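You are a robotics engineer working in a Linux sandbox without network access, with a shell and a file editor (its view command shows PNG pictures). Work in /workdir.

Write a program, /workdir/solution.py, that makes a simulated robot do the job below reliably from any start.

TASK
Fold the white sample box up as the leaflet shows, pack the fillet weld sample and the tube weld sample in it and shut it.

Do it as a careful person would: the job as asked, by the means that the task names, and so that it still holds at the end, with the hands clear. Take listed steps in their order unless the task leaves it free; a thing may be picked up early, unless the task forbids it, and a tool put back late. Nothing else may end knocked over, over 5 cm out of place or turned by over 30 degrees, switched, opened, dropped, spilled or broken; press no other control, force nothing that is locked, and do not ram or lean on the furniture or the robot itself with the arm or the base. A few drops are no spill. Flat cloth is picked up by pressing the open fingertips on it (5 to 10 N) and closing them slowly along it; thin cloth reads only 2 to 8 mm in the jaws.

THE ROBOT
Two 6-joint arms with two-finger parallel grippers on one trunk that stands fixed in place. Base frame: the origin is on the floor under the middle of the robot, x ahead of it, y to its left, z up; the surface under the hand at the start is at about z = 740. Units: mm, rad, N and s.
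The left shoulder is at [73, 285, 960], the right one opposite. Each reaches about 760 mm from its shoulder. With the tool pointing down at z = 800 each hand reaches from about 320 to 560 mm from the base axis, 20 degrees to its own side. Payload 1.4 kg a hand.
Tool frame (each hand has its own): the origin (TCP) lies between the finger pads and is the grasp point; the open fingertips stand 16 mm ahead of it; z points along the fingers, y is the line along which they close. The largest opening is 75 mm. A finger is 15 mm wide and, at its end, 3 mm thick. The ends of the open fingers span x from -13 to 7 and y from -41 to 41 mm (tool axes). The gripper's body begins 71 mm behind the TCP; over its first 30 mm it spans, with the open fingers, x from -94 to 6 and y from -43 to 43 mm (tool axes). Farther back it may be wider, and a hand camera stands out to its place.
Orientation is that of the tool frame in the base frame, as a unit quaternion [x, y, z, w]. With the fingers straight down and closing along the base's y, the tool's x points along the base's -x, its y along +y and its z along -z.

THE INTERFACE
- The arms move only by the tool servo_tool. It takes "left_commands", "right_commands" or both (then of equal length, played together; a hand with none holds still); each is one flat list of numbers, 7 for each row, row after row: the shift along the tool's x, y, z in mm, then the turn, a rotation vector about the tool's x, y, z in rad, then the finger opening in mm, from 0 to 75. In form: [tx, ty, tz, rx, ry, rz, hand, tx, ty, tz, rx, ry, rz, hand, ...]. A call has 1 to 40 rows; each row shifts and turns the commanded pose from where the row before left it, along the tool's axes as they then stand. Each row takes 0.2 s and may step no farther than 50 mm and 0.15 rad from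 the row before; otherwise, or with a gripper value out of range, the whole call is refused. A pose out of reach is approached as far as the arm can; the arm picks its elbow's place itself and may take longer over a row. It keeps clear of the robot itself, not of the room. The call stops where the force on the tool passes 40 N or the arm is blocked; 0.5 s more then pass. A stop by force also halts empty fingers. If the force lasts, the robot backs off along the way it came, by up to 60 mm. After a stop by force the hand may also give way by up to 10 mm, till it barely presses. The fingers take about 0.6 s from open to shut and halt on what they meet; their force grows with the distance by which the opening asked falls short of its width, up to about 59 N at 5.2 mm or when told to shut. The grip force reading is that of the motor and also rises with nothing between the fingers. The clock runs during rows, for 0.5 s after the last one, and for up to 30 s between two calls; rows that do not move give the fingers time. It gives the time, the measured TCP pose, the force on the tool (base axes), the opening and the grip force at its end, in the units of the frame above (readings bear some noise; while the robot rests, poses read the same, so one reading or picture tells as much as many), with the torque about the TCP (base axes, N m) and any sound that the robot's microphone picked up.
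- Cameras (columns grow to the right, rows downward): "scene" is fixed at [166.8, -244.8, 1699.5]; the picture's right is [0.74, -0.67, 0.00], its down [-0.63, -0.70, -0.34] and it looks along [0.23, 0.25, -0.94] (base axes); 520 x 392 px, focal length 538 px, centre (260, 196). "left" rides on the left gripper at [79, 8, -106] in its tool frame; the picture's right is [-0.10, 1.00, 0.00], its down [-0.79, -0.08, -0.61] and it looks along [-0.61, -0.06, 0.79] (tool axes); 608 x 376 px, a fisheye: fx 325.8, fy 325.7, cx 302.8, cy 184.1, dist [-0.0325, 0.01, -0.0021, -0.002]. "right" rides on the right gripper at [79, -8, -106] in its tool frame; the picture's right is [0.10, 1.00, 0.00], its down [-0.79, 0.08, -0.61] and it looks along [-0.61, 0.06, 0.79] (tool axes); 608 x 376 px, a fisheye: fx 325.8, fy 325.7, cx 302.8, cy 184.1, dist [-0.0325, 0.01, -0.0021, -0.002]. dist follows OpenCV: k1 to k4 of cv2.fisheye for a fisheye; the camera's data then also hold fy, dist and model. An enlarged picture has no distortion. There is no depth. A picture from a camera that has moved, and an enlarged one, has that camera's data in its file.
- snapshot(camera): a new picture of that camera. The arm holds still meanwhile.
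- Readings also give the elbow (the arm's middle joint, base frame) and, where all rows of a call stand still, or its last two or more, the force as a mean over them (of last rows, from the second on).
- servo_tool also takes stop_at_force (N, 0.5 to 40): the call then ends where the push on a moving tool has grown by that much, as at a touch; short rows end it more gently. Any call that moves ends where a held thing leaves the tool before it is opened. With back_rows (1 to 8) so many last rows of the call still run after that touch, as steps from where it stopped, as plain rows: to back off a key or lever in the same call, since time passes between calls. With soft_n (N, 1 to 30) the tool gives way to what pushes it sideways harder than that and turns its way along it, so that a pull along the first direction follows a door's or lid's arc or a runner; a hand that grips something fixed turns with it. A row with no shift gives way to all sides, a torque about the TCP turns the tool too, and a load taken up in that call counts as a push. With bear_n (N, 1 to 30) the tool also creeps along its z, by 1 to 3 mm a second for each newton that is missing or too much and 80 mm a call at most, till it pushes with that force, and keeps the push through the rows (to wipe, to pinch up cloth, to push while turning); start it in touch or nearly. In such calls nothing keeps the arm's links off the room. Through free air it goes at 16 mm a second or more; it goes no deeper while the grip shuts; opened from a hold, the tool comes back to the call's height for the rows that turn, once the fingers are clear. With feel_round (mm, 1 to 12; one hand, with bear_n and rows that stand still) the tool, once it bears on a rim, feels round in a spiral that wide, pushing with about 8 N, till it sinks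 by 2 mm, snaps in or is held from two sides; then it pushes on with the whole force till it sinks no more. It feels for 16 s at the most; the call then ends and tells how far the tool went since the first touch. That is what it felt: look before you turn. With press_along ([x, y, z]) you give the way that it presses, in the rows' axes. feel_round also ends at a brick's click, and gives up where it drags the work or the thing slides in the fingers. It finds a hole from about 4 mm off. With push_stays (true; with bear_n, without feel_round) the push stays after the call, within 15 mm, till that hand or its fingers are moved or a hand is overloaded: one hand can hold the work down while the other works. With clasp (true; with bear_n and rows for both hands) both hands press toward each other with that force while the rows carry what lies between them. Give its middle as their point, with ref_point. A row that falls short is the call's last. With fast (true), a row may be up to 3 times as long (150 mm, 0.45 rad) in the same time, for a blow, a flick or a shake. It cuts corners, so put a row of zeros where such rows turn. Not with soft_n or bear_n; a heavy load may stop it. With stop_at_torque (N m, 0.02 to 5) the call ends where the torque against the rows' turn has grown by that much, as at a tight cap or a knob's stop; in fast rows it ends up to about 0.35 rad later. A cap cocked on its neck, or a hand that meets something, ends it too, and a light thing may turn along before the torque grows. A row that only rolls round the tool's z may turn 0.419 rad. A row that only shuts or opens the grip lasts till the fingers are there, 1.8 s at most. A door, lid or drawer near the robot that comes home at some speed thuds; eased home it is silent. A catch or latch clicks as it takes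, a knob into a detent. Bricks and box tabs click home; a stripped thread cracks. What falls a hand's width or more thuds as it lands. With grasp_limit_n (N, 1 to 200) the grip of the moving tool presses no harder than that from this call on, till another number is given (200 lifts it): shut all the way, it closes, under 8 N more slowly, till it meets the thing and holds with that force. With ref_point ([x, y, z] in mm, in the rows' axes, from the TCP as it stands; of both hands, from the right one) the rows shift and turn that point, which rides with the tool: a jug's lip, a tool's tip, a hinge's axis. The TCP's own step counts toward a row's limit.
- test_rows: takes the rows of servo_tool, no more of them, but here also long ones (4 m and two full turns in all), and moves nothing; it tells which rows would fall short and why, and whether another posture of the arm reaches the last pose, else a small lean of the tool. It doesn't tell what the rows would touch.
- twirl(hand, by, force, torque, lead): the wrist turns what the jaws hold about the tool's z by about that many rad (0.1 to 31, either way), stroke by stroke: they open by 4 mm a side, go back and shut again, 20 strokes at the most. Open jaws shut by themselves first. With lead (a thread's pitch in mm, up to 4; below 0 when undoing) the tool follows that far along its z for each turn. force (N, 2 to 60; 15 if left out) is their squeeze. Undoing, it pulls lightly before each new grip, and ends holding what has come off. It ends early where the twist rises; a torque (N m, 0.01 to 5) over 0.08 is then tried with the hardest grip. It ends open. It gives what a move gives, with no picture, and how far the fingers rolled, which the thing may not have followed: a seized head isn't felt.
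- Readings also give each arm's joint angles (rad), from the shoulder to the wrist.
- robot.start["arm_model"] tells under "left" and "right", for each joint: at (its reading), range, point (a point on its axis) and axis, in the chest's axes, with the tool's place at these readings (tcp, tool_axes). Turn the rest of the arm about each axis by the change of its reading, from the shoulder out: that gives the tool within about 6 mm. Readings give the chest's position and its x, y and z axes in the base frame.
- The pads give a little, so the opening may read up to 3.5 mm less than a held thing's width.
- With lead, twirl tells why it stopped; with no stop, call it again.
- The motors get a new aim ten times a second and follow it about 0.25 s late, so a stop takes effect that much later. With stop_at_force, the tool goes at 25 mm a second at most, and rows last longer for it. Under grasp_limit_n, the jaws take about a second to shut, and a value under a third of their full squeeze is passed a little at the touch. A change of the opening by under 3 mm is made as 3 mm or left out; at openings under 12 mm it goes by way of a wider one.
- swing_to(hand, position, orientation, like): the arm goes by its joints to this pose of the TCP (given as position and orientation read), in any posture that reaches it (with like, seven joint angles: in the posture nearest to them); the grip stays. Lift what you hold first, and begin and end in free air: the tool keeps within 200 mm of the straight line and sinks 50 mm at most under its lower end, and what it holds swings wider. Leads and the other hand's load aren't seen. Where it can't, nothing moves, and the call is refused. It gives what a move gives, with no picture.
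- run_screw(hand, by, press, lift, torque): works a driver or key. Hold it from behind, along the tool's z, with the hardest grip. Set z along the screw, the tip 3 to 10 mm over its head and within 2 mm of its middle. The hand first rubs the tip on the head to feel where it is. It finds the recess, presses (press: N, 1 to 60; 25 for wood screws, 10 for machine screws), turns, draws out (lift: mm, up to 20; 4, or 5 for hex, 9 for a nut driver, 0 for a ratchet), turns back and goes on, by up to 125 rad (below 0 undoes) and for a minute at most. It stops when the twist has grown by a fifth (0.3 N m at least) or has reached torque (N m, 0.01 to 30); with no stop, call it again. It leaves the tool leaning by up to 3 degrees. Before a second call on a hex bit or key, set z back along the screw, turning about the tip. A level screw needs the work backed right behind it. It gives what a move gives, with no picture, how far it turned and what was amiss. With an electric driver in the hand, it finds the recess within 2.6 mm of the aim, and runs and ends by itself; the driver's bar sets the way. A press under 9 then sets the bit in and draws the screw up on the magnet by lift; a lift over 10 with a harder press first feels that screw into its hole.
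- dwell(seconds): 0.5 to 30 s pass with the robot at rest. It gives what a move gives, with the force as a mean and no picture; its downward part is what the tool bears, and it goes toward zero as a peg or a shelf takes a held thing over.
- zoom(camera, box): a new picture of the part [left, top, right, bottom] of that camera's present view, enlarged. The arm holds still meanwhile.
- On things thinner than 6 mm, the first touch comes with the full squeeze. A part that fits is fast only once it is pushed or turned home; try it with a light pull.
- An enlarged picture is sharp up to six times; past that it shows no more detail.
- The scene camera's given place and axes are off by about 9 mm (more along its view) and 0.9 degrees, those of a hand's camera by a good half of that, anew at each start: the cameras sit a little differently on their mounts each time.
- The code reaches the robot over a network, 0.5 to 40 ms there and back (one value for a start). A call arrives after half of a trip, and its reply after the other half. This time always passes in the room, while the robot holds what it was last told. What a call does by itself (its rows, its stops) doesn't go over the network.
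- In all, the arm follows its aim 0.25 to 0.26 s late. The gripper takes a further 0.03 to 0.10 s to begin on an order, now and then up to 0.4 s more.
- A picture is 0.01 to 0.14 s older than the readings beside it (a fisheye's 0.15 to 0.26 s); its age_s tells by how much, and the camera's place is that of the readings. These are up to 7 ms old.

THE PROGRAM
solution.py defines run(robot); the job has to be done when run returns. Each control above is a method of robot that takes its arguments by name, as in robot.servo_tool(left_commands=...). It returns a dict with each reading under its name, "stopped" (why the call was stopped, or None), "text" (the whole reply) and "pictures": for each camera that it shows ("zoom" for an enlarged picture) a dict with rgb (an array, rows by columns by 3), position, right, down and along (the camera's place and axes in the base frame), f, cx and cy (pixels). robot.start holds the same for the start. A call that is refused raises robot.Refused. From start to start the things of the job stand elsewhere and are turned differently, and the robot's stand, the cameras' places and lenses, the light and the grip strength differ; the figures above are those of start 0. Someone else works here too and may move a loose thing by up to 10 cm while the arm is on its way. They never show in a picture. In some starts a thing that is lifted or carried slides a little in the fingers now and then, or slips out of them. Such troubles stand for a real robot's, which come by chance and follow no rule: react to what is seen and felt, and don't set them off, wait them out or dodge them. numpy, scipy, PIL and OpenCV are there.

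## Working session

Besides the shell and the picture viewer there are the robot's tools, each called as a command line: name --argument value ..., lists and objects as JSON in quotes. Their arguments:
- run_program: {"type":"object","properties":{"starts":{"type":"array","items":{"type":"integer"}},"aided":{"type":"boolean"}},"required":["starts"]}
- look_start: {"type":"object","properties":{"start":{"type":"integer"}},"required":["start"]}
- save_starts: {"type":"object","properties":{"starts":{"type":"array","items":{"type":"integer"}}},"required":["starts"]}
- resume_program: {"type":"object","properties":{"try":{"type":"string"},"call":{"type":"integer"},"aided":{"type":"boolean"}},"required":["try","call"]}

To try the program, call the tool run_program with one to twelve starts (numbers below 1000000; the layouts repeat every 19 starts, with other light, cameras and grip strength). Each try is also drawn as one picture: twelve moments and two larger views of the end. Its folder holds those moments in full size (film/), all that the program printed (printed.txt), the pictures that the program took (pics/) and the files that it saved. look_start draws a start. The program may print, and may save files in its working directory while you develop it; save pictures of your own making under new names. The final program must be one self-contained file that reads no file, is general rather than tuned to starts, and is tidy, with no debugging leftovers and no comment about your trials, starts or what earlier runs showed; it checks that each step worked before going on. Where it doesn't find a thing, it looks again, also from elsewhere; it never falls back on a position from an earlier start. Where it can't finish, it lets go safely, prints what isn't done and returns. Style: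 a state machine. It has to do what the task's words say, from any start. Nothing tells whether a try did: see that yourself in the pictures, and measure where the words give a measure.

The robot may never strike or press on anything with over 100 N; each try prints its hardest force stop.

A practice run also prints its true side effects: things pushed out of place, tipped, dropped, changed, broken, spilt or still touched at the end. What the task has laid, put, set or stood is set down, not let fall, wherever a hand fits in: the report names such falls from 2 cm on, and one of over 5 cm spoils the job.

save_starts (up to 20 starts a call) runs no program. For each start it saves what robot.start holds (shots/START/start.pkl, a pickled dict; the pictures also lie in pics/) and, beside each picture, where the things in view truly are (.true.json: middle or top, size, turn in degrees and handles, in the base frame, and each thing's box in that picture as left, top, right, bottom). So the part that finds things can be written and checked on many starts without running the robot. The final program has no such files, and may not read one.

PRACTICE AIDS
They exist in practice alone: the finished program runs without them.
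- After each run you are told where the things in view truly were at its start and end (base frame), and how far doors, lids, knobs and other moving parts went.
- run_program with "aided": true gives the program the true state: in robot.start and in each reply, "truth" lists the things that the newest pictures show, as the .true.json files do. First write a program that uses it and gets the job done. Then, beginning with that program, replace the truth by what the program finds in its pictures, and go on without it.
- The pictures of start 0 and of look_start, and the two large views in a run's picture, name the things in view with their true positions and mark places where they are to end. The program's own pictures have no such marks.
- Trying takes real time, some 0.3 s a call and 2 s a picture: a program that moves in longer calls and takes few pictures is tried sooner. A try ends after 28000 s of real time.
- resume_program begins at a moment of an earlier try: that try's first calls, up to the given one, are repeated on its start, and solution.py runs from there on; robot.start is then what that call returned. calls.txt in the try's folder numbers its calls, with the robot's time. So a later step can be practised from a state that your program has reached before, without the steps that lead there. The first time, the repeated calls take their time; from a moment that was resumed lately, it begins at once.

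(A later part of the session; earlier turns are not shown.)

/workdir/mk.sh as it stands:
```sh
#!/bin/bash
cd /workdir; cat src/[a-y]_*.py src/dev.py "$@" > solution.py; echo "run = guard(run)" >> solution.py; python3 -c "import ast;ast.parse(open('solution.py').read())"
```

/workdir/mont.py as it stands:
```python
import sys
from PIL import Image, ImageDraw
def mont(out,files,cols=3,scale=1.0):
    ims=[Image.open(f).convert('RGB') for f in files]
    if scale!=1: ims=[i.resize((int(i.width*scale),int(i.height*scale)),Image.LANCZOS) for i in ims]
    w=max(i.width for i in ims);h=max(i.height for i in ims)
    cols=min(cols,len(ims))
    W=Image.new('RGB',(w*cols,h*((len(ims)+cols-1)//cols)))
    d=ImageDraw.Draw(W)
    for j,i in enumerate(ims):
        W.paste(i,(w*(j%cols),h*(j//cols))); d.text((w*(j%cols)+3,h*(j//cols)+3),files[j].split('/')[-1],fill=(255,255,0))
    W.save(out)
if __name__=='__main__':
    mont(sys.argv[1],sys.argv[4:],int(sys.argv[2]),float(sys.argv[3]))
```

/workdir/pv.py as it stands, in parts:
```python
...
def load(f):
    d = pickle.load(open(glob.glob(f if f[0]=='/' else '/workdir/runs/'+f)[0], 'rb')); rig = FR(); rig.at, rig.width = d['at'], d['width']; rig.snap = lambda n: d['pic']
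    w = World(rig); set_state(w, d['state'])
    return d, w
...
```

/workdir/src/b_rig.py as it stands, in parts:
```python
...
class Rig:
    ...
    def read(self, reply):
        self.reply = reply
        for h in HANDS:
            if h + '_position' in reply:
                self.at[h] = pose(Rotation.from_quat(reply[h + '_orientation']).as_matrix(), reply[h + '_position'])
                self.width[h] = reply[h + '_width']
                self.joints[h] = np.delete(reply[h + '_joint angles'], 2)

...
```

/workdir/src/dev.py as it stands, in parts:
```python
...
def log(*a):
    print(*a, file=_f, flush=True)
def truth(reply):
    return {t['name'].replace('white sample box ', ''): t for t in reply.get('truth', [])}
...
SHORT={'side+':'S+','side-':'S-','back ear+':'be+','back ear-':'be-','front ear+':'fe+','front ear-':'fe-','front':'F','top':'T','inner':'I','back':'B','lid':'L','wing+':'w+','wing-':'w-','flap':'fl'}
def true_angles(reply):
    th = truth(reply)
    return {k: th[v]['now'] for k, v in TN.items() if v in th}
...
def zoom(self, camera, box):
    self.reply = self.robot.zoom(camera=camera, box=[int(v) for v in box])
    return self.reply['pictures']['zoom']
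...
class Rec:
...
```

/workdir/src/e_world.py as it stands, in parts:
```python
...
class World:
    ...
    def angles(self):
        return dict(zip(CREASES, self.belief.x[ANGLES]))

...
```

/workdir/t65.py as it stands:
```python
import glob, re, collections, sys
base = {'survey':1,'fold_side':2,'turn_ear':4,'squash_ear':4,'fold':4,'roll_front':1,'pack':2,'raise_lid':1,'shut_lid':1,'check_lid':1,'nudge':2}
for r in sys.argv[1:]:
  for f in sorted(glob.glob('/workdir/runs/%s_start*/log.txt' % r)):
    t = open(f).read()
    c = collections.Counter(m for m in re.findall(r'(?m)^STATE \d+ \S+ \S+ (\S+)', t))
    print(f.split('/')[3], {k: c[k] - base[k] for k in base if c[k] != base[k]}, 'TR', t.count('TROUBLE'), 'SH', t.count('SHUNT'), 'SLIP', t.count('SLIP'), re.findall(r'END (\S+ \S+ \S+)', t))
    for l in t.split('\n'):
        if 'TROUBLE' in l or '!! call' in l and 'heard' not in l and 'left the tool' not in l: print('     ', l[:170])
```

run_program --starts '[71]' --aided true

```text
start 71: the program ran to its end; ended at 1530 s after 821 calls; force stops 0; side effects: none; picture: runs/126_start71/film.png
truly, at the start (base frame, mm): white sample box middle [320.0, 123.0, 741.0], turned 47.0 degrees; fillet weld sample middle [470.0, -144.0, 749.0], turned 115.0 degrees; white sample box inside top [319.0, 124.0, 743.0], turned 47.0 degrees; tube weld sample middle [522.0, -62.0, 751.0], turned 93.0 degrees; white sample box back wall middle [239.0, 198.0, 741.0], turned to -0.0 degrees (shut 90.0, open 0.0); white sample box left side middle [249.0, 45.0, 741.0], turned to -0.0 degrees (shut 90.0, open 0.0); white sample box right side middle [392.0, 200.0, 741.0], turned to -0.0 degrees (shut 90.0, open 0.0); white sample box front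 wall middle [402.0, 48.0, 741.0], turned to -0.0 degrees (shut 90.0, open 0.0); white sample box left back ear middle [170.0, 119.0, 741.0], turned to 0.0 degrees (shut 90.0, open 0.0); white sample box right back ear middle [313.0, 273.0, 741.0], turned to 0.0 degrees (shut 90.0, open 0.0); white sample box wall top middle [425.0, 26.0, 741.0], turned to -0.0 degrees (shut 90.0, open 0.0); white sample box left front ear middle [328.0, -28.0, 741.0], turned to -0.0 degrees (shut 90.0, open 0.0); white sample box right front ear middle [471.0, 127.0, 741.0], turned to -0.0 degrees (shut 90.0, open 0.0); white sample box inner wall middle [449.0, 4.0, 741.0], turned to -0.0 degrees (shut 90.0, open 0.0); white sample box lid middle [162.0, 270.0, 741.0], turned to 0.0 degrees (shut 90.0, open 0.0); white sample box left lid wing middle [95.0, 203.0, 741.0], turned to 0.0 degrees (shut 90.0, open 0.0)
truly, at the end (base frame, mm): leaflet middle [454.0, 464.0, 873.0], turned -56.0 degrees; white sample box wall top middle [473.0, -168.0, 800.0], turned to 84.3 degrees (shut 90.0, open 0.0); white sample box left lid wing middle [382.0, -108.0, 778.0], turned to 89.8 degrees (shut 90.0, open 0.0); white sample box left side middle [378.0, -113.0, 771.0], turned to 89.2 degrees (shut 90.0, open 0.0); white sample box front wall middle [474.0, -171.0, 771.0], turned to 89.5 degrees (shut 90.0, open 0.0); white sample box lid flap middle [471.0, -160.0, 778.0], turned to 88.5 degrees (shut 90.0, open 0.0); white sample box inner wall middle [472.0, -164.0, 771.0], turned to 95.0 degrees (shut 90.0, open 0.0); white sample box lid middle [450.0, -86.0, 801.0], turned to 91.2 degrees (shut 90.0, open 0.0); white sample box left back ear middle [386.0, -30.0, 771.0], turned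 to 89.8 degrees (shut 90.0, open 0.0); white sample box right side middle [526.0, -72.0, 771.0], turned to 89.2 degrees (shut 90.0, open 0.0); white sample box back wall middle [430.0, -13.0, 771.0], turned to 87.8 degrees (shut 90.0, open 0.0); small ball finial middle [-3.0, 591.0, 760.0], turned -45.0 degrees; large ball finial middle [-52.0, 542.0, 766.0], turned -45.0 degrees
truly, parts that move: white sample box back wall turns from 90 (shut) to 0 (open) degrees: -0 at the start, -0.9 to 90.5 on the way, 87.8 at the end; white sample box left side turns from 90 (shut) to 0 (open) degrees: -0 at the start, -0 to 150 on the way, 89.2 at the end; white sample box right side turns from 90 (shut) to 0 (open) degrees: -0 at the start, -0 to 160.5 on the way, 89.2 at the end; white sample box front wall turns from 90 (shut) to 0 (open) degrees: -0 at the start, -1.9 to 90.5 on the way, 89.5 at the end; white sample box left back ear turns from 90 (shut) to 0 (open) degrees: 0 at the start, -40.7 to 172 on the way, 89.8 at the end; white sample box right back ear turns from 90 (shut) to 0 (open) degrees: 0 at the start, -75.5 to 172 on the way, 89.8 at the end; white sample box wall top turns from 90 (shut) to 0 (open) degrees: -0 at the start, -0.2 to 98.2 on the way, 84.3 at the end; white sample box left front ear turns from 90 (shut) to 0 (open) degrees: -0 at the start, -32.9 to 172 on the way, 89.6 at the end
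```

```bash
cd /workdir && P=runs/125_start71/pics; python3 mont.py tmp/m.png 3 0.8 $P/737_left.png $P/757_left.png $P/771_left.png $P/777_right.png $P/783_right.png $P/786_right.png $P/791_left.png $P/835_scene.png $P/836_left.png $P/839_left.png $P/844_right.png $P/849_right.png; python3 t65.py 126
```

```text
126_start71 {'fold_side': 1, 'fold': 4} TR 3 SH 14 SLIP 0 ['t1530 cpu258 None']
         !! call 552 servo_tool stopped in row 3 (right hand): the arm was blocked (hand on something outside); the commanded pose is now the measured one :: stopped in row 3 (
       TROUBLE 552 the right hand was stopped at its work: stopped in row 3 (right hand): the arm was blocked (hand on something outside); the commanded pose is now the measure
         !! call 582 servo_tool stopped in row 3 (right hand): the arm was blocked (hand on something outside); the commanded pose is now the measured one :: stopped in row 3 (
       TROUBLE 582 the right hand was stopped at its work: stopped in row 3 (right hand): the arm was blocked (hand on something outside); the commanded pose is now the measure
         !! call 679 servo_tool stopped in row 3 (left hand): the arm was blocked (hand on something outside); the commanded pose is now the measured one :: stopped in row 3 (l
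       TROUBLE 679 the left hand was stopped at its work: stopped in row 3 (left hand): the arm was blocked (hand on something outside); the commanded pose is now the measured 
```

View /workdir/tmp/m.png

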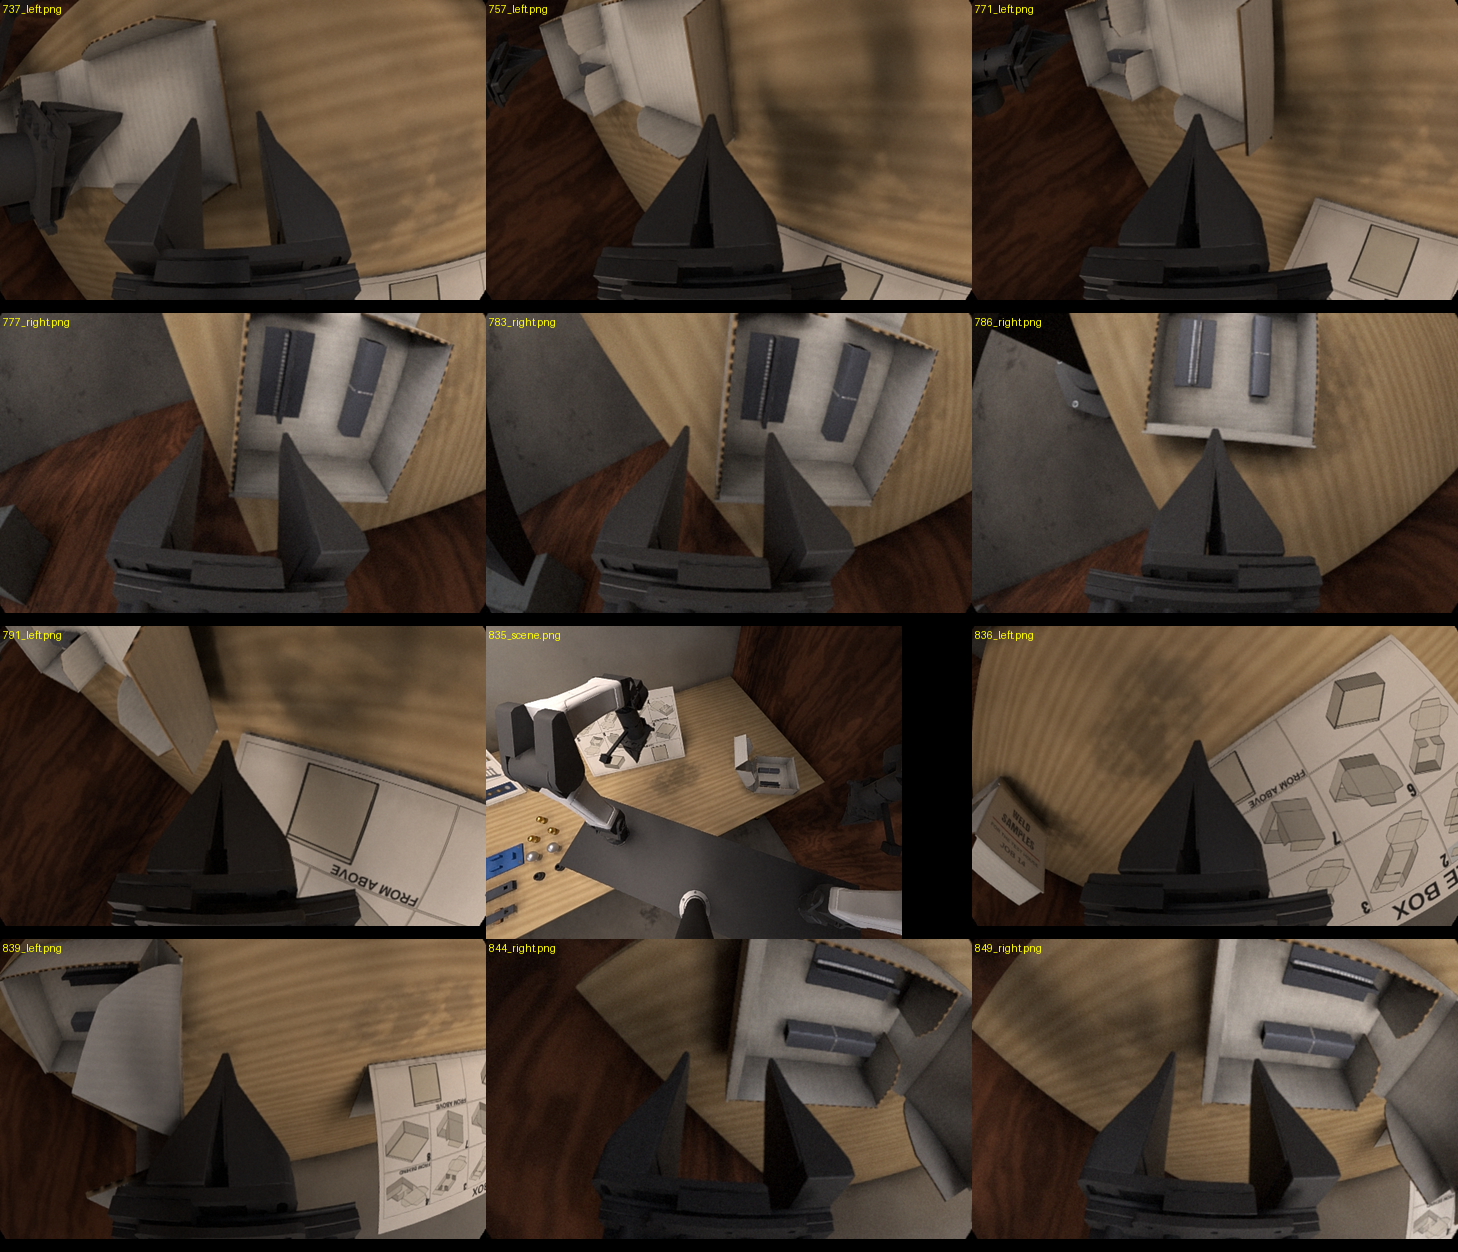

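```bash
cd /workdir && P=runs/125_start71/pics; ls $P | grep png | grep -E '^1[0-9]{3}' | tr '\n' ' '; python3 - <<'EOF'
from PIL import Image
P='/workdir/runs/125_start71/pics/'
import glob
for f in sorted(glob.glob(P+'*scene.png'), key=lambda f:int(f.split('/')[-1].split('_')[0])):
    n=f.split('/')[-1]
    if int(n.split('_')[0])>800:
        Image.open(f).crop((270,100,440,240)).resize((510,420),Image.LANCZOS).save('/workdir/tmp/z'+n)
EOF
python3 mont.py tmp/m.png 3 0.8 $(ls tmp/z*_scene.png | sort -V) $P/857_left.png $P/861_left.png $P/895_left.png $P/940_left.png $P/943_left.png; sed -n 733,777p runs/125_start71/calls.txt | awk '{printf "%s:%s:%s ", $1,$2,substr($4,1,2)}'; cat src/j_steps.py | sed -n '/^def tuck/,$p'; sed -n '/^def on_lid/,$p' src/h_strokes.py
```

```text
1003_right.png 1006_right.png 1011_left.png 1014_left.png 1052_scene.png 1053_left.png 1056_left.png 1061_right.png 1066_left.png 1088_scene.png 1091_right.png 1096_left.png 1120_scene.png 1121_left.png 1124_left.png 1129_right.png 1134_left.png 1171_scene.png 733:1388.7:sn 734:1389.3:te 735:1397.9:se 736:1400.2:se 737:1402.2:se 738:1405.1:se 739:1407.2:se 740:1408.6:se 741:1409.5:se 742:1412.8:se 743:1414.2:se 744:1415.5:se 745:1417.0:se 746:1419.2:se 747:1422.1:se 748:1423.0:se 749:1424.1:se 750:1425.0:se 751:1428.4:se 752:1429.7:se 753:1431.0:se 754:1432.6:se 755:1434.7:se 756:1437.6:se 757:1438.6:se 758:1439.7:se 759:1440.8:se 760:1444.2:se 761:1445.5:se 762:1446.8:se 763:1448.3:se 764:1451.3:se 765:1452.4:se 766:1453.3:se 767:1454.2:se 768:1456.0:se 769:1456.9:se 770:1457.8:se 771:1459.4:se 772:1459.5:te 773:1464.3:se 774:1464.3:te 775:1467.8:se 776:1467.9:sn 777:1469.9:sn def tuck(crew, hand, down, hold, force):
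    """Lowers the lid while the hand that held the rim bends the flap in; True if the flap's edge has passed the rim."""
    crew.guide(hand, down[:1], within=4)
    crew.perform(hold.hand, [tucking(hold, -82, 108, 1.0), tucking(hold, -68, 98, 2.5), tucking(hold, -61, 90, force)], rest=3)
    for way, (y, z) in zip(down[1:], ((-61, 79), (-63, 70), (-69, 69))):
        crew.together({hand: way, hold.hand: tucking(hold, y, z, force, 4)})
    inside = crew.lack(hand, down[-1])[2] > -9
    if not inside:
        crew.perform(hand, down[:1])
    crew.perform(hold.hand, [tucking(hold, -95, 76), tucking(hold, -112, 90, pace=10), tucking(hold, -112, 114, pace=12)])
    return inside


def shut(crew, job):
    """One hand brings the lid over and presses it home once the other has tucked the flap in; False if the flap stays out."""
    stroke = crew.prepare(job)
    hand, (up, down, home, leave), hold = stroke.hand, stroke.phases, crew.hold
    crew.perform(hand, up)
    crew.hold = None
    crew.rig.move(hold.hand, Way(hold.anchor, 0.0))
    crew.perform(hold.hand, [tucking(hold, -78, 72, pace=4), tucking(hold, -108, 94, pace=10), tucking(hold, -112, 114, pace=12)])
    inside = any(tuck(crew, hand, down, hold, force) for force in (3.2, 4.2, 5.2))
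    if inside:
        crew.guide(hand, home, within=3)
    crew.perform(hand, leave if inside else up[::-1][:5])
    return inside
def on_lid(total, reach, above=0.0):
    """A point that rides on the lid, which has turned this far in all: first with the back wall, then on its own."""
    T = panel_poses({'back': min(total, 90), 'lid': max(total - 90, 0)})['lid']
    return apply(T, [0, 139.8 + reach, above]), T[:3, :3]


def lid_job(strokes, sweep):
    rim = pressing([(x, -78.5, abs(x) / 30) for x in (0, 25, -25)], RIM_PUSH, RIM, HOLD_TURNS[:, 1, 2] > 0.45)
    rim.later = [(0, -38, 58), (0, -30, 30)]
    return Job(strokes, rim, LID_PANELS, sweep)


def raise_job(top=50.0):
    """Shut fingertips take the lid's far end up by friction, so far that it stays off the table."""
    strokes = []
    for hand, R, _, cost in grips(CROSSWISE, ((40, 0.0), (30, 0.5)), both_ways((8, 1.5))):
        def way(total, reach, above=0.0, inward=0.0, upward=0.0, pace=6.0):
            place, axes = on_lid(total, reach, above)
            return Way(finger_at(place, R), 0.0, axes @ [0, -inward, upward], pace)

        near = [way(0, 198, 70), way(0, 190, 14, pace=15), way(0, 167, 8, pace=8)]
        edge = [way(0, 164, 0, 0, -4), way(0, 164, 0, 0, -1), way(0, 156, 0, 2.8, -0.7)]
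        walk = [way(0, 156, 0, 3.8, -0.5), way(2, 156, 0, 3.8, 0.5), way(5, 156, 0, 3.8, 1.0)]
        up = [way(a, 156, 0, 3.8, 1.0, 8) for a in np.linspace(12, top, 4)]
        back = [way(top - 14, 156, 0, 1.5, 0, 12), way(top - 28, 156, pace=12), way(top - 30, 180, pace=12),
                way(top - 18, 195, pace=20)]
        strokes.append(Stroke(hand, cost, near, edge, walk, walk[-1:], up, [], back))
    return lid_job(strokes, [{'back': top}])


def lid_corner(angles):
    return apply(panel_poses(angles)['lid'], [0, 293, 0])


def close_job(back, lid):
    """Shut fingers get behind the raised lid, take it up by its far edge and push it over the box."""
    strokes = []
    corner = lid_corner({'back': back, 'lid': lid})
    start = math.degrees(math.atan2(corner[2], corner[1] - 81.5))
    for hand, R, finger, cost in grips(CROSSWISE, ((45, 0.0), (35, 0.5)), both_ways((14, 0.5), (28, 2.0))):
        def under(total, inward, upward, off=(0, 0, 0), pace=12.0):
            place, axes = on_lid(total, 153.2)
            return Way(finger_at(place + off + R @ [0, 9 * finger, 20], R), 0.0, axes @ [0, -inward, upward], pace)

        def behind(total, reach, force, pace=12.0):
            place, axes = on_lid(total, reach, -4.5)
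            return Way(finger_at(place, R), 0.0, force * axes[:, 2], pace)

        up = [under(start, 0, 0, (0, 48, 50)), under(start, 0, 0, (0, 30, -2), 16), under(start, 0, 0, (0, 18, -4), 6),
              under(start, 0.8, 0.5, (0, 0, -4))]
        up += [under(a, np.interp(a, (15, 50), (0.8, 0)), 1.0) for a in np.linspace(start + 8, max(start + 12, 62), 4)]
        if back + lid > 60:
            face = panel_poses({'back': back, 'lid': lid})['lid']
            up = [Way(finger_at(apply(face, [0, 139.8 + reach, -off]), R), 0.0, pace=12)
                  for reach, off in ((150, 45), (120, 20), (120, 4))]
        up += [behind(*stop) for stop in ((78, 128, 1.3), (95, 118, 1.6), (110, 112, 1.6), (125, 105, 1.6), (140, 100, 1.6))
               if stop[0] > back + lid + 8]
        home = [behind(174, 104, 2.5, 6), behind(181, 108, 2.5, 3)]
        strokes.append(Stroke(hand, cost, up, [behind(a, 100, 1.8, 4) for a in (154, 158, 163, 170)], home,
                              [behind(176, 108, 0, 6), Way(pose(p=60 * UP) @ home[-1].T, 0.0)]))
    return lid_job(strokes, [{'back': 90, 'lid': a} for a in (30, 50)])


def tucking(hold, y, z, force=0.0, pace=6.0):
    """The stop at which the hand that held the rim bears on an upright face above it."""
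    place = np.array([apply(hold.T, TIP)[0], y, z])
    return Way(against(place, -CROSSWISE, hold.T[:3, :3], 0.0, 0), 0.0, force * CROSSWISE, pace)
```

View /workdir/tmp/m.png

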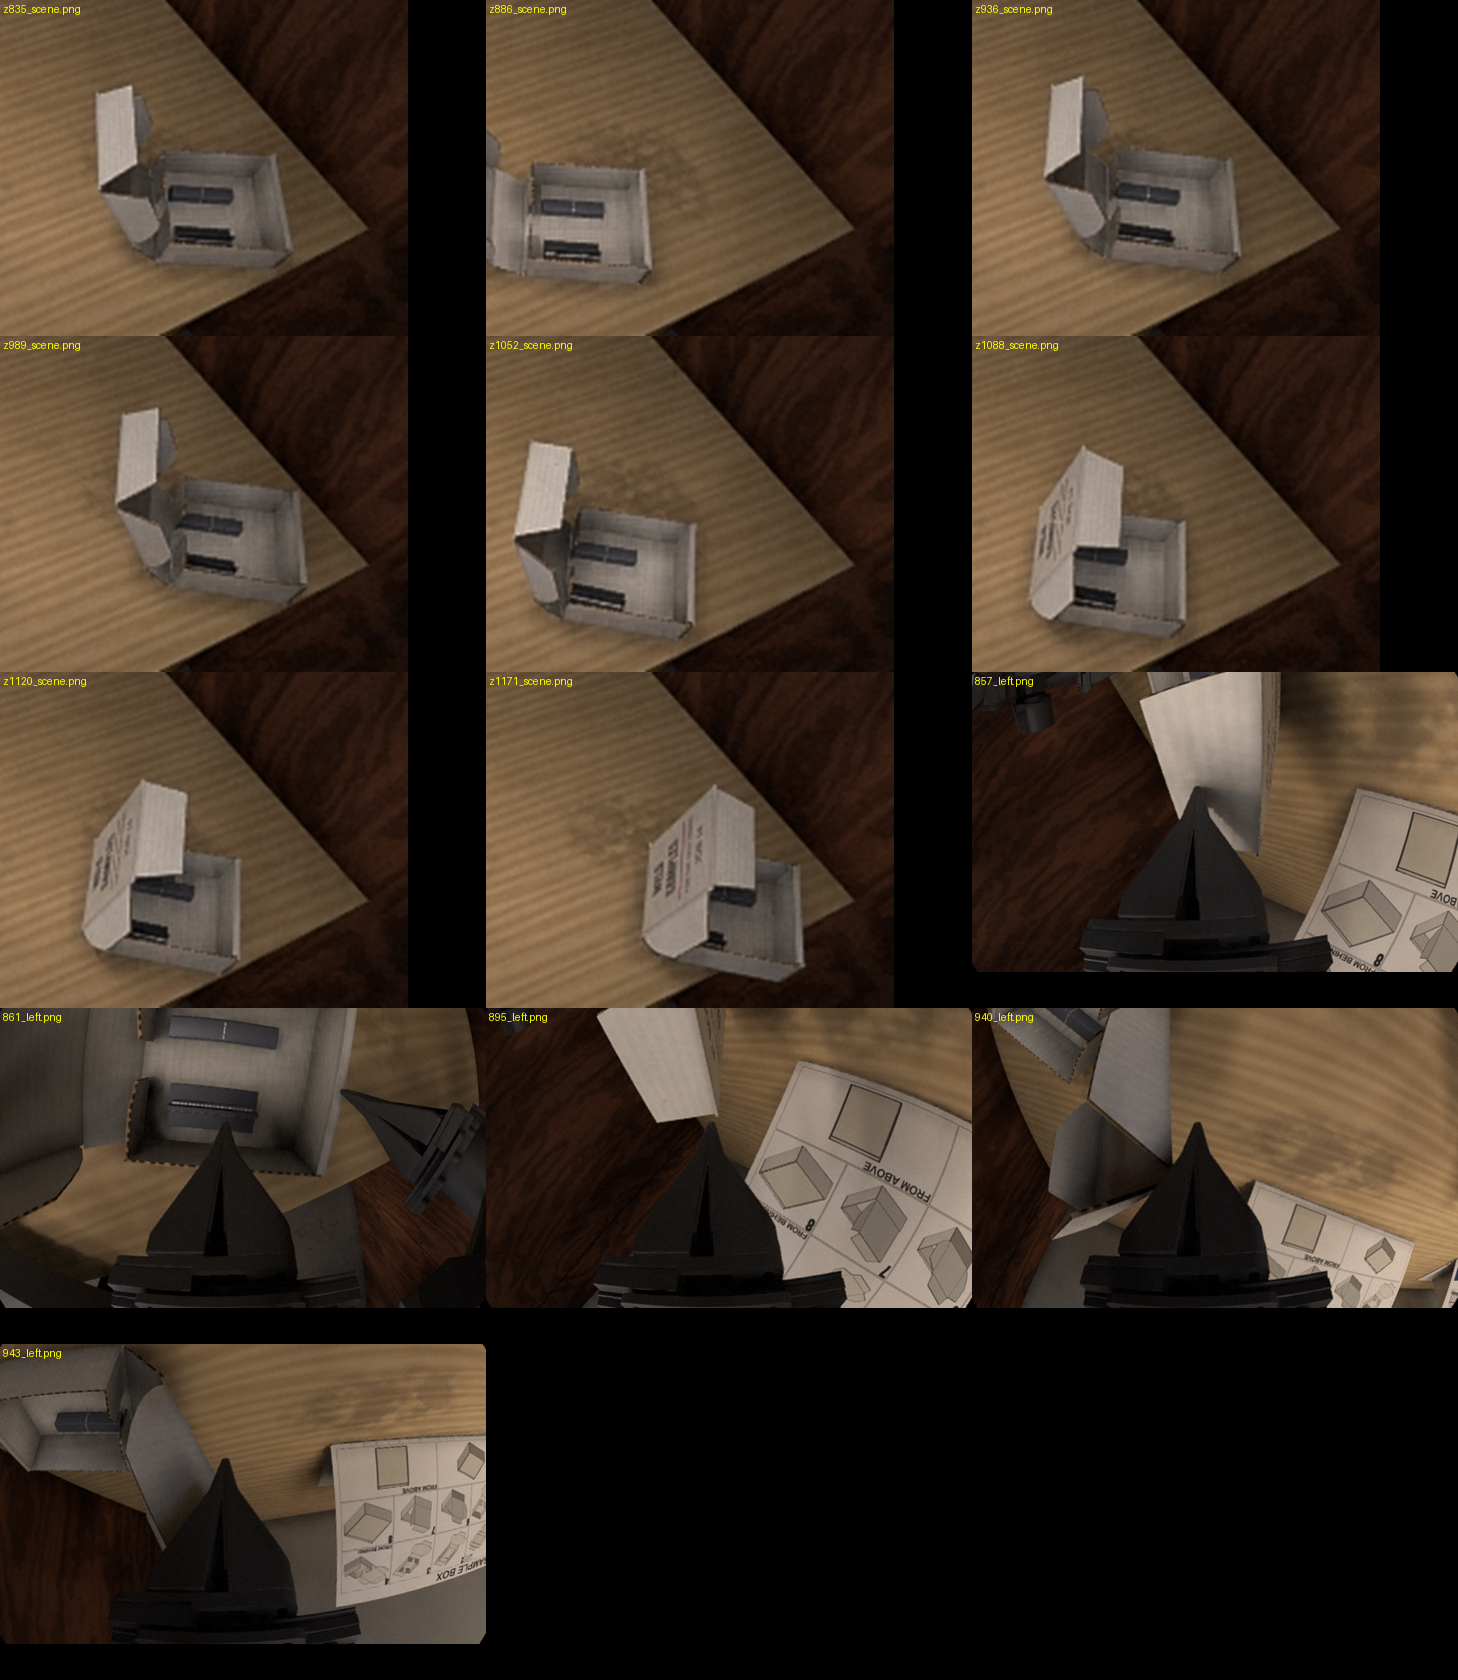

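```bash
cd /workdir && cat > exp22.py <<'EOF'
def run(robot):
    robot = Rec(robot)
    log('start', angles(robot.start, True))
    for cam in ('scene', 'left', 'right'):
        r = robot.snapshot(camera=cam)
        log(cam, ' '.join('%s=%.1f' % (SHORT[k], v) for k, v in true_angles(r).items()), truth(r).get('white sample box', {}).get('centre'))
    robot.zoom(camera='scene', box=[270, 100, 440, 228])
EOF
./mk.sh exp22.py
```

```text
(no output)
```

resume_program --try "runs/125_start71" --call 733 --aided true

```text
start 71: the program ran to its end; ended at 1389 s after 4 calls; force stops 0; side effects: sample box roll is still touched; picture: runs/127_start71/film.png
truly, at the start (base frame, mm): white sample box middle [320.0, 123.0, 741.0], turned 47.0 degrees; fillet weld sample middle [470.0, -144.0, 749.0], turned 115.0 degrees; white sample box inside top [319.0, 124.0, 743.0], turned 47.0 degrees; tube weld sample middle [522.0, -62.0, 751.0], turned 93.0 degrees; white sample box back wall middle [239.0, 198.0, 741.0], turned to -0.0 degrees (shut 90.0, open 0.0); white sample box left side middle [249.0, 45.0, 741.0], turned to -0.0 degrees (shut 90.0, open 0.0); white sample box right side middle [392.0, 200.0, 741.0], turned to -0.0 degrees (shut 90.0, open 0.0); white sample box front wall middle [402.0, 48.0, 741.0], turned to -0.0 degrees (shut 90.0, open 0.0); white sample box left back ear middle [170.0, 119.0, 741.0], turned to 0.0 degrees (shut 90.0, open 0.0); white sample box right back ear middle [313.0, 273.0, 741.0], turned to 0.0 degrees (shut 90.0, open 0.0); white sample box wall top middle [425.0, 26.0, 741.0], turned to -0.0 degrees (shut 90.0, open 0.0); white sample box left front ear middle [328.0, -28.0, 741.0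], turned to -0.0 degrees (shut 90.0, open 0.0); white sample box right front ear middle [471.0, 127.0, 741.0], turned to -0.0 degrees (shut 90.0, open 0.0); white sample box inner wall middle [449.0, 4.0, 741.0], turned to -0.0 degrees (shut 90.0, open 0.0); white sample box lid middle [162.0, 270.0, 741.0], turned to 0.0 degrees (shut 90.0, open 0.0); white sample box left lid wing middle [95.0, 203.0, 741.0], turned to 0.0 degrees (shut 90.0, open 0.0)
truly, at the end (base frame, mm): white sample box middle [460.0, -76.0, 741.0], turned 14.0 degrees; fillet weld sample middle [419.0, -77.0, 752.0], turned 104.0 degrees; white sample box inside top [460.0, -75.0, 743.0], turned 14.0 degrees; tube weld sample middle [486.0, -60.0, 754.0], turned 105.0 degrees; white sample box wall top middle [479.0, -153.0, 800.0], turned to 84.5 degrees (shut 90.0, open 0.0); white sample box front wall middle [480.0, -156.0, 771.0], turned to 89.6 degrees (shut 90.0, open 0.0); white sample box inner wall middle [478.0, -149.0, 771.0], turned to 94.7 degrees (shut 90.0, open 0.0); white sample box lid flap middle [389.0, 212.0, 795.0], turned to 67.2 degrees (shut 90.0, open 0.0); white sample box right front ear middle [524.0, -141.0, 770.0], turned to 89.6 degrees (shut 90.0, open 0.0); white sample box left side middle [386.0, -95.0, 771.0], turned to 90.7 degrees (shut 90.0, open 0.0); white sample box right side middle [534.0, -58.0, 771.0], turned to 90.8 degrees (shut 90.0, open 0.0); white sample box lid middle [409.0, 132.0, 761.0], turned to -1.7 degrees (shut 90.0, open 0.0); white sample box right lid wing middle [478.0, 150.0, 784.0], turned to 90.2 degrees (shut 90.0, open 0.0); white sample box left lid wing middle [337.0, 115.0, 784.0], turned to 86.9 degrees (shut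 90.0, open 0.0); white sample box left back ear middle [396.0, -13.0, 770.0], turned to 93.6 degrees (shut 90.0, open 0.0); white sample box right back ear middle [487.0, 9.0, 770.0], turned to 92.9 degrees (shut 90.0, open 0.0)
truly, parts that move: white sample box back wall turns from 90 (shut) to 0 (open) degrees: -0 at the start, -0.6 to 11.2 on the way, 10.8 at the end; white sample box left side turns from 90 (shut) to 0 (open) degrees: -0 at the start, -0 to 151 on the way, 90.7 at the end; white sample box right side turns from 90 (shut) to 0 (open) degrees: -0 at the start, -0 to 160.4 on the way, 90.8 at the end; white sample box front wall turns from 90 (shut) to 0 (open) degrees: -0 at the start, -0 to 90.5 on the way, 89.6 at the end; white sample box left back ear turns from 90 (shut) to 0 (open) degrees: 0 at the start, -44.6 to 172 on the way, 93.6 at the end; white sample box right back ear turns from 90 (shut) to 0 (open) degrees: 0 at the start, -75.1 to 172 on the way, 92.9 at the end; white sample box wall top turns from 90 (shut) to 0 (open) degrees: -0 at the start, -0 to 97.4 on the way, 84.5 at the end; white sample box left front ear turns from 90 (shut) to 0 (open) degrees: -0 at the start, -36.4 to 172 on the way, 89.6 at the end
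```

resume_program --try "runs/125_start71" --call 745 --aided true

```text
start 71: the program ran to its end; ended at 1417 s after 4 calls; force stops 0; side effects: sample box lid is still touched; sample box flap is still touched; picture: runs/128_start71/film.png
truly, at the start (base frame, mm): white sample box middle [320.0, 123.0, 741.0], turned 47.0 degrees; fillet weld sample middle [470.0, -144.0, 749.0], turned 115.0 degrees; white sample box inside top [319.0, 124.0, 743.0], turned 47.0 degrees; tube weld sample middle [522.0, -62.0, 751.0], turned 93.0 degrees; white sample box back wall middle [239.0, 198.0, 741.0], turned to -0.0 degrees (shut 90.0, open 0.0); white sample box left side middle [249.0, 45.0, 741.0], turned to -0.0 degrees (shut 90.0, open 0.0); white sample box right side middle [392.0, 200.0, 741.0], turned to -0.0 degrees (shut 90.0, open 0.0); white sample box front wall middle [402.0, 48.0, 741.0], turned to -0.0 degrees (shut 90.0, open 0.0); white sample box left back ear middle [170.0, 119.0, 741.0], turned to 0.0 degrees (shut 90.0, open 0.0); white sample box right back ear middle [313.0, 273.0, 741.0], turned to 0.0 degrees (shut 90.0, open 0.0); white sample box wall top middle [425.0, 26.0, 741.0], turned to -0.0 degrees (shut 90.0, open 0.0); white sample box left front ear middle [328.0, -28.0, 741.0], turned to -0.0 degrees (shut 90.0, open 0.0); white sample box right front ear middle [471.0, 127.0, 741.0], turned to -0.0 degrees (shut 90.0, open 0.0); white sample box inner wall middle [449.0, 4.0, 741.0], turned to -0.0 degrees (shut 90.0, open 0.0); white sample box lid middle [162.0, 270.0, 741.0], turned to 0.0 degrees (shut 90.0, open 0.0); white sample box left lid wing middle [95.0, 203.0, 741.0], turned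 to 0.0 degrees (shut 90.0, open 0.0)
truly, at the end (base frame, mm): white sample box middle [490.0, -129.0, 741.0], turned 10.0 degrees; fillet weld sample middle [448.0, -125.0, 752.0], turned 100.0 degrees; white sample box lid middle [484.0, -96.0, 860.0], turned to 37.8 degrees (shut 90.0, open 0.0); white sample box left lid wing middle [414.0, -128.0, 848.0], turned to 83.1 degrees (shut 90.0, open 0.0); white sample box left side middle [415.0, -142.0, 771.0], turned to 90.6 degrees (shut 90.0, open 0.0); white sample box wall top middle [503.0, -206.0, 800.0], turned to 84.5 degrees (shut 90.0, open 0.0); white sample box lid flap middle [494.0, -155.0, 898.0], turned to 112.3 degrees (shut 90.0, open 0.0); white sample box inner wall middle [502.0, -203.0, 771.0], turned to 94.7 degrees (shut 90.0, open 0.0); white sample box front wall middle [503.0, -210.0, 771.0], turned to 89.5 degrees (shut 90.0, open 0.0); white sample box back wall middle [476.0, -49.0, 771.0], turned to 90.6 degrees (shut 90.0, open 0.0); white sample box left back ear middle [431.0, -62.0, 770.0], turned to 94.6 degrees (shut 90.0, open 0.0); white sample box right side middle [565.0, -116.0, 771.0], turned to 90.8 degrees (shut 90.0, open 0.0)
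truly, parts that move: white sample box back wall turns from 90 (shut) to 0 (open) degrees: -0 at the start, -0 to 90.6 on the way, 90.6 at the end; white sample box left side turns from 90 (shut) to 0 (open) degrees: -0 at the start, -0 to 90.7 on the way, 90.6 at the end; white sample box right side turns from 90 (shut) to 0 (open) degrees: -0 at the start, -0 to 90.8 on the way, 90.8 at the end; white sample box front wall turns from 90 (shut) to 0 (open) degrees: -0 at the start, -0 to 90.4 on the way, 89.5 at the end; white sample box left back ear turns from 90 (shut) to 0 (open) degrees: 0 at the start, 0 to 94.6 on the way, 94.6 at the end; white sample box right back ear turns from 90 (shut) to 0 (open) degrees: 0 at the start, 0 to 94.4 on the way, 94.4 at the end; white sample box wall top turns from 90 (shut) to 0 (open) degrees: -0 at the start, -0 to 84.5 on the way, 84.5 at the end; white sample box left front ear turns from 90 (shut) to 0 (open) degrees: -0 at the start, -0 to -0 on the way, -0 at the end
```

```bash
cd /workdir; cat > t70.py <<'EOF'
import sys, glob, pickle, re, math
import numpy as np
TN={'S+':'right side','S-':'left side','w+':'right lid wing','w-':'left lid wing','B':'back wall','L':'lid'}
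for run in sys.argv[1:]:
    for d in sorted(glob.glob('runs/%s_start*' % run)):
        txt = open(d + '/log.txt').read()
        shuts = [int(n) for n in re.findall(r'STATE (\d+) \S+ \S+ shut_lid', txt)]
        if not shuts: continue
        A = {}; est = {}
        files = sorted(glob.glob(d + '/d*.pkl'), key=lambda f: int(re.search(r'/d(\d+)_', f).group(1)))
        for f in files[-45:]:
            n = int(re.search(r'/d(\d+)_', f).group(1))
            D = pickle.load(open(f, 'rb')); th = D['truth']
            if n > shuts[0] and D['cam'] == 'scene': break
            for k, v in TN.items():
                if v in th: A[k] = th[v]['now']
        ck = pickle.load(open(d + '/ck_%d.pkl' % shuts[0], 'rb')); x = ck['w']['belief']['x']
        ov = [20 * math.sin(math.radians(90 - A['w' + s])) + 59 * math.sin(math.radians(A['S' + s] - 90)) for s in '+-']
        print(d[5:], ' '.join('%s=%.1f' % (k, A[k]) for k in ('S+', 'w+', 'S-', 'w-')), 'over %.1f %.1f' % tuple(ov), 'est', x[14:16].round(1), 'shuts', len(shuts), 'wingfolds', len(re.findall(r'STATE.*fold wing\+', txt)), len(re.findall(r'STATE.*fold wing-', txt)))
EOF
python3 t70.py 101 106 111 116 121 126; sed -n '/^class Flap/,/^def rest_after/p' src/h_strokes.py; grep -n -A2 '^WINGS\|^def rest_after' src/h_strokes.py
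```

```text
101_start21 S+=91.2 w+=90.9 S-=90.5 w-=91.5 over 0.9 -0.0 est [91.3 91.1] shuts 1 wingfolds 1 2
101_start24 S+=88.9 w+=90.9 S-=89.3 w-=89.7 over -1.4 -0.6 est [91.1 89.2] shuts 1 wingfolds 1 1
101_start28 S+=89.3 w+=90.5 S-=88.9 w-=90.6 over -0.9 -1.3 est [90.4 90.5] shuts 1 wingfolds 1 1
101_start29 S+=89.1 w+=90.9 S-=90.3 w-=90.1 over -1.2 0.3 est [91.  90.1] shuts 1 wingfolds 1 1
101_start30 S+=91.3 w+=91.0 S-=91.3 w-=90.1 over 1.0 1.3 est [90.9 90. ] shuts 1 wingfolds 1 1
101_start32 S+=89.6 w+=90.6 S-=89.7 w-=90.1 over -0.6 -0.3 est [90.3 90.5] shuts 1 wingfolds 1 1
101_start33 S+=89.7 w+=89.9 S-=89.6 w-=90.2 over -0.3 -0.5 est [90.2 90.4] shuts 1 wingfolds 1 2
101_start34 S+=90.9 w+=90.9 S-=88.9 w-=89.7 over 0.6 -1.0 est [90.8 89.7] shuts 1 wingfolds 1 1
106_start20 S+=91.3 w+=90.5 S-=90.2 w-=90.3 over 1.2 0.1 est [90.4 90. ] shuts 1 wingfolds 1 1
106_start22 S+=88.9 w+=90.3 S-=89.1 w-=90.8 over -1.2 -1.2 est [90.6 90.7] shuts 1 wingfolds 1 1
106_start23 S+=90.9 w+=90.4 S-=91.3 w-=90.7 over 0.8 1.1 est [90.4 90.9] shuts 1 wingfolds 1 1
106_start25 S+=91.0 w+=90.6 S-=91.3 w-=90.4 over 0.8 1.2 est [90.4 90.2] shuts 1 wingfolds 1 1
106_start27 S+=88.8 w+=90.6 S-=88.8 w-=90.1 over -1.4 -1.3 est [90.7 90. ] shuts 1 wingfolds 1 1
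106_start31 S+=90.4 w+=90.3 S-=90.1 w-=90.4 over 0.3 -0.0 est [90.5 89.8] shuts 1 wingfolds 1 2
106_start35 S+=89.0 w+=90.2 S-=89.0 w-=91.1 over -1.1 -1.4 est [90.3 90.7] shuts 1 wingfolds 4 1
106_start36 S+=88.9 w+=90.7 S-=89.3 w-=90.7 over -1.4 -1.0 est [91.  90.5] shuts 1 wingfolds 1 1
106_start37 S+=91.3 w+=90.3 S-=90.3 w-=91.2 over 1.2 -0.1 est [90.4 90.5] shuts 1 wingfolds 1 2
111_start24 S+=91.3 w+=90.8 S-=89.3 w-=90.0 over 1.1 -0.7 est [90.6 90. ] shuts 1 wingfolds 1 1
111_start26 S+=91.0 w+=90.9 S-=91.3 w-=91.1 over 0.7 1.0 est [91. 91.] shuts 1 wingfolds 1 1
111_start35 S+=88.8 w+=90.8 S-=89.3 w-=90.2 over -1.5 -0.8 est [90.9 89.9] shuts 1 wingfolds 1 2
111_start39 S+=89.4 w+=90.3 S-=91.3 w-=90.5 over -0.7 1.2 est [90.3 90.3] shuts 1 wingfolds 1 1
111_start40 S+=88.9 w+=91.3 S-=91.2 w-=90.1 over -1.6 1.2 est [91.2 89.8] shuts 1 wingfolds 1 1
111_start41 S+=90.6 w+=90.8 S-=88.9 w-=89.4 over 0.3 -0.9 est [91.2 89.1] shuts 1 wingfolds 2 1
111_start42 S+=89.2 w+=90.9 S-=89.0 w-=91.1 over -1.1 -1.4 est [91.1 90.8] shuts 1 wingfolds 1 1
111_start43 S+=90.8 w+=91.0 S-=91.1 w-=90.5 over 0.5 1.0 est [90.8 90. ] shuts 1 wingfolds 1 1
111_start44 S+=89.9 w+=90.5 S-=89.4 w-=90.4 over -0.3 -0.8 est [90.4 90.1] shuts 1 wingfolds 3 1
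116_start38 S+=88.8 w+=89.8 S-=91.0 w-=90.6 over -1.2 0.8 est [90.3 90.2] shuts 1 wingfolds 1 1
116_start45 S+=89.8 w+=90.0 S-=91.1 w-=90.2 over -0.2 1.1 est [90.4 90.1] shuts 1 wingfolds 1 1
116_start46 S+=91.3 w+=90.4 S-=89.8 w-=91.5 over 1.2 -0.7 est [90.6 91.1] shuts 1 wingfolds 2 2
116_start47 S+=90.0 w+=90.3 S-=89.4 w-=90.1 over -0.1 -0.7 est [90.  90.3] shuts 1 wingfolds 2 1
116_start48 S+=88.9 w+=91.1 S-=89.5 w-=90.6 over -1.5 -0.7 est [91.  90.6] shuts 1 wingfolds 5 1
116_start49 S+=89.0 w+=91.0 S-=90.2 w-=90.0 over -1.4 0.2 est [91.3 89.7] shuts 1 wingfolds 1 1
116_start50 S+=88.8 w+=91.2 S-=89.7 w-=90.3 over -1.7 -0.4 est [91.6 89.9] shuts 1 wingfolds 1 1
116_start51 S+=90.9 w+=90.6 S-=91.3 w-=90.5 over 0.7 1.2 est [91.1 90.3] shuts 1 wingfolds 1 2
116_start52 S+=89.1 w+=89.8 S-=88.8 w-=89.8 over -0.9 -1.2 est [90.1 89.6] shuts 1 wingfolds 1 3
121_start54 S+=89.2 w+=90.4 S-=90.0 w-=91.4 over -1.0 -0.5 est [90.3 91.4] shuts 1 wingfolds 1 1
121_start55 S+=90.2 w+=90.8 S-=90.2 w-=89.9 over -0.1 0.2 est [90.9 89.8] shuts 1 wingfolds 1 1
121_start56 S+=91.0 w+=90.9 S-=89.7 w-=89.9 over 0.7 -0.3 est [91.4 89.1] shuts 1 wingfolds 1 1
121_start57 S+=89.2 w+=89.6 S-=91.0 w-=90.3 over -0.7 0.9 est [89.8 90.1] shuts 1 wingfolds 1 1
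121_start58 S+=89.0 w+=90.8 S-=90.2 w-=90.3 over -1.3 0.1 est [90.7 90.3] shuts 2 wingfolds 1 1
121_start59 S+=89.0 w+=91.4 S-=89.1 w-=89.7 over -1.5 -0.8 est [91.8 89.6] shuts 1 wingfolds 1 1
121_start60 S+=91.3 w+=90.5 S-=91.2 w-=89.5 over 1.2 1.4 est [90.6 89. ] shuts 1 wingfolds 1 1
121_start61 S+=89.1 w+=90.4 S-=90.6 w-=89.8 over -1.1 0.7 est [90.4 89.9] shuts 1 wingfolds 1 1
126_start71 S+=89.0 w+=90.3 S-=89.0 w-=90.0 over -1.1 -1.0 est [90.3 90. ] shuts 1 wingfolds 1 4
class Flap:
    """Panels that turn about a crease on the table and are bent as far as top.

    Places to take their edge are (along the crease, from the crease to the edge, cost); spots to hold the box are (x, y, cost).
    Where other card is in the flap's way, these forces press it down at the top."""

    def __init__(self, crease, top, places, spots, forces=()):
        point, axis = PANELS[crease][1:3]
        self.crease, self.top, self.places, self.spots, self.forces = crease, top, places, spots, forces
        self.hinge, self.axis = np.array([*point, CARD / 2]), np.array([*axis, 0.0])
        self.out = cross(UP, self.axis)
        self.panels = [name for name in NAMES if moved_by(crease, name)]

    def turned(self, angle, outward, upward):
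        return about(self.axis, angle) @ (outward * self.out + upward * UP)

    def place(self, along, angle, radius, above=0.0):
        return self.hinge + along * np.abs(self.axis) + self.turned(angle, radius, above)

    def job(self, strokes, touchy=False):
        return Job(strokes, pressing(self.spots), self.panels,
                   [{self.crease: angle} for angle in np.arange(self.top, 0, -25)], touchy)

    def lift_job(self, opening=32.0):
        """Gets one finger under the flat edge and takes the flap round.

        One corner of the pad lifts the cut edge a little by friction while the finger rocks, so that its other corner
        stays low and can be turned in under the card."""
        strokes = []
        across = cross(self.out, UP)
        for (hand, upright, finger, _), rock, (along, length, cost) in itertools.product(grips(self.out), (1, -1), self.places):
            def way(angle, radius, above, push, pace, yaw=10, lean=10, slant=0):
                R = about(UP, -rock * yaw) @ about(across, -lean) @ about(self.out, -rock * slant) @ upright
                place = self.place(along, angle, radius, above - CARD / 2) - rock * 4 * R @ upright.T @ across
                return Way(finger_at(place, R, opening, finger), opening, push, pace)

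            def flat(reach, height, inward=0.0, upward=0.0, pace=4.0, **turn):
                return way(0, length + reach, height, self.turned(0, -inward, upward), pace, **turn)

            first, firm = CREASE_MOMENT / length * min(1.0, 7 / length / math.radians(12)), edge_squeeze(length)
            near = [flat(7, 45, slant=10), flat(6.5, 7, pace=15, slant=4)]
            edge = [flat(6.5, 0, 0, -4), flat(6.5, 0, 0, -1), flat(-1, 0, 3, -0.7)]
            walk = [flat(-1, 0, 2.5, -2.5), flat(-2, 0, firm, -2), flat(-2, 3, firm, 0, slant=10),
                    flat(-2, 6, firm, first, slant=21), flat(-2, 6, firm, first, slant=21, yaw=-3)]
            rise, *others = self.carry(length, math.degrees(17 / length), 4.0,
                                       lambda *stop: way(*stop, yaw=-2, lean=11, slant=21))
            strokes.append(Stroke(hand, cost, near, edge, walk + rise[:1], rise, *others))
        return self.job(strokes, touchy=True)

    def push_job(self, start, opening=32.0):
        """Gets one finger behind a flap that stands off the table and takes it round."""
        strokes = []
        for (hand, R, finger, tilt_cost), (along, length, cost) in itertools.product(
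                grips(self.out, ((11, 0.0), (22, 0.5)), both_ways((20, 0.5))), self.places):
            def way(angle, radius, above, push, pace):
                return Way(finger_at(self.place(along, angle, radius, above - CARD / 2), R, opening, finger), opening, push, pace)

            rise, *others = self.carry(length, start, np.clip(length * math.sin(math.radians(start)) - 10, 4, 10), way)
            behind = [Way(pose(p=12 * self.out + height * UP) @ rise[0].T, opening, pace=12) for height in (50, 0)]
            strokes.append(Stroke(hand, cost + tilt_cost, behind, rise, *others))
        return self.job(strokes)

    def carry(self, length, start, below, way):
        """The stops that take the flap upright from an angle with a finger behind it, take it over, press it and ease it back.

        The edge sticks to the pad at first, so the finger's end follows its arc, a little below it, till the flap is steep."""
        def stop(angle, strength, pace, force=0.0):
            radius, under = length - np.interp(angle, (65, 115), (2, 12)), np.interp(angle, (65, 115), (below, 0))
            turn, squeeze = CREASE_MOMENT / radius, np.interp(angle, (24, 65), (edge_squeeze(length), 0))
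            push = (strength * self.turned(angle, -squeeze, turn) - force * UP
                    - np.interp(force, (0, 8, 14), (0, 1.6, 5)) * self.out)
            return way(angle, radius - under * math.sin(math.radians(angle)), -under * math.cos(math.radians(angle)), push, pace)

        top, back = self.top, rest_after(self.top) - 16
        angles = np.union1d(np.arange(start, min(top, 127), 14), np.linspace(min(top, 133), top, 3))
        up = [stop(a, 1.0, 5 if a < 50 else 8, 0.3 * max(0, a - 133) * bool(self.forces)) for a in angles]
        down = [stop(a, 0.6 * (a - back) / (top - back), 14) for a in np.linspace(top, back, 5)[1:]]
        clear = way(back, length + 8, 0, NO_PUSH, 14)
        steep, press = max(2, np.sum(angles < 92)), [stop(top, 0.0, 4, force) for force in self.forces]
        return up[:steep], up[steep:], press, down + [clear, Way(pose(p=35 * UP) @ clear.T, clear.opening)]

    def nudge_job(self, start):
        """Shut fingers push the standing wall in from outside, so that it rests as upright as its crease lets it."""
        strokes = []
        for hand, (R, cost) in itertools.product(HANDS, zip(HOLD_TURNS[HOLD_COSTS < 1], HOLD_COSTS)):
            def way(angle, gap, force=0.0, rise=0.0, pace=6.0):
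                T = against(self.place(0, angle, 22, -CARD / 2), self.turned(angle, 0, -1), R, 0.0, 0, gap)
                return Way(pose(p=rise * UP) @ T, 0.0, -force * self.out, pace)

            ways = [way(start, 14, rise=60), way(start, 14, pace=14), way(91, 0, 1.5), way(91, 0, 3), way(91, 0, 3), way(85, 10),
                    way(85, 12, rise=60, pace=14)]
            strokes.append(Stroke(hand, cost, ways))
        return Job(strokes, pressing([(x, y, 0.0) for x in (-30, 30) for y in (-40, 0, 40, 180)]), self.panels)


def rest_after(angle):
124:def rest_after(angle):
125-    """Where a crease comes to rest after it was bent this far."""
126-    return max(0.57 * (angle - 12), 0.0)
--
194:WINGS = [Flap('wing' + name, 166, [(233, 50.3, 0), (214, 50.3, 0.5), (252, 50.3, 0.5)],
195-              [(-s * x, y, 0.0) for x in (15, 40) for y in (185, 215, 250, 280)]) for name, s in (('+', 1), ('-', -1))]
196-TUCK = Flap('flap', 125, [(0, 48.5, 0), (36, 48.5, 0.3), (-36, 48.5, 0.3)],
```

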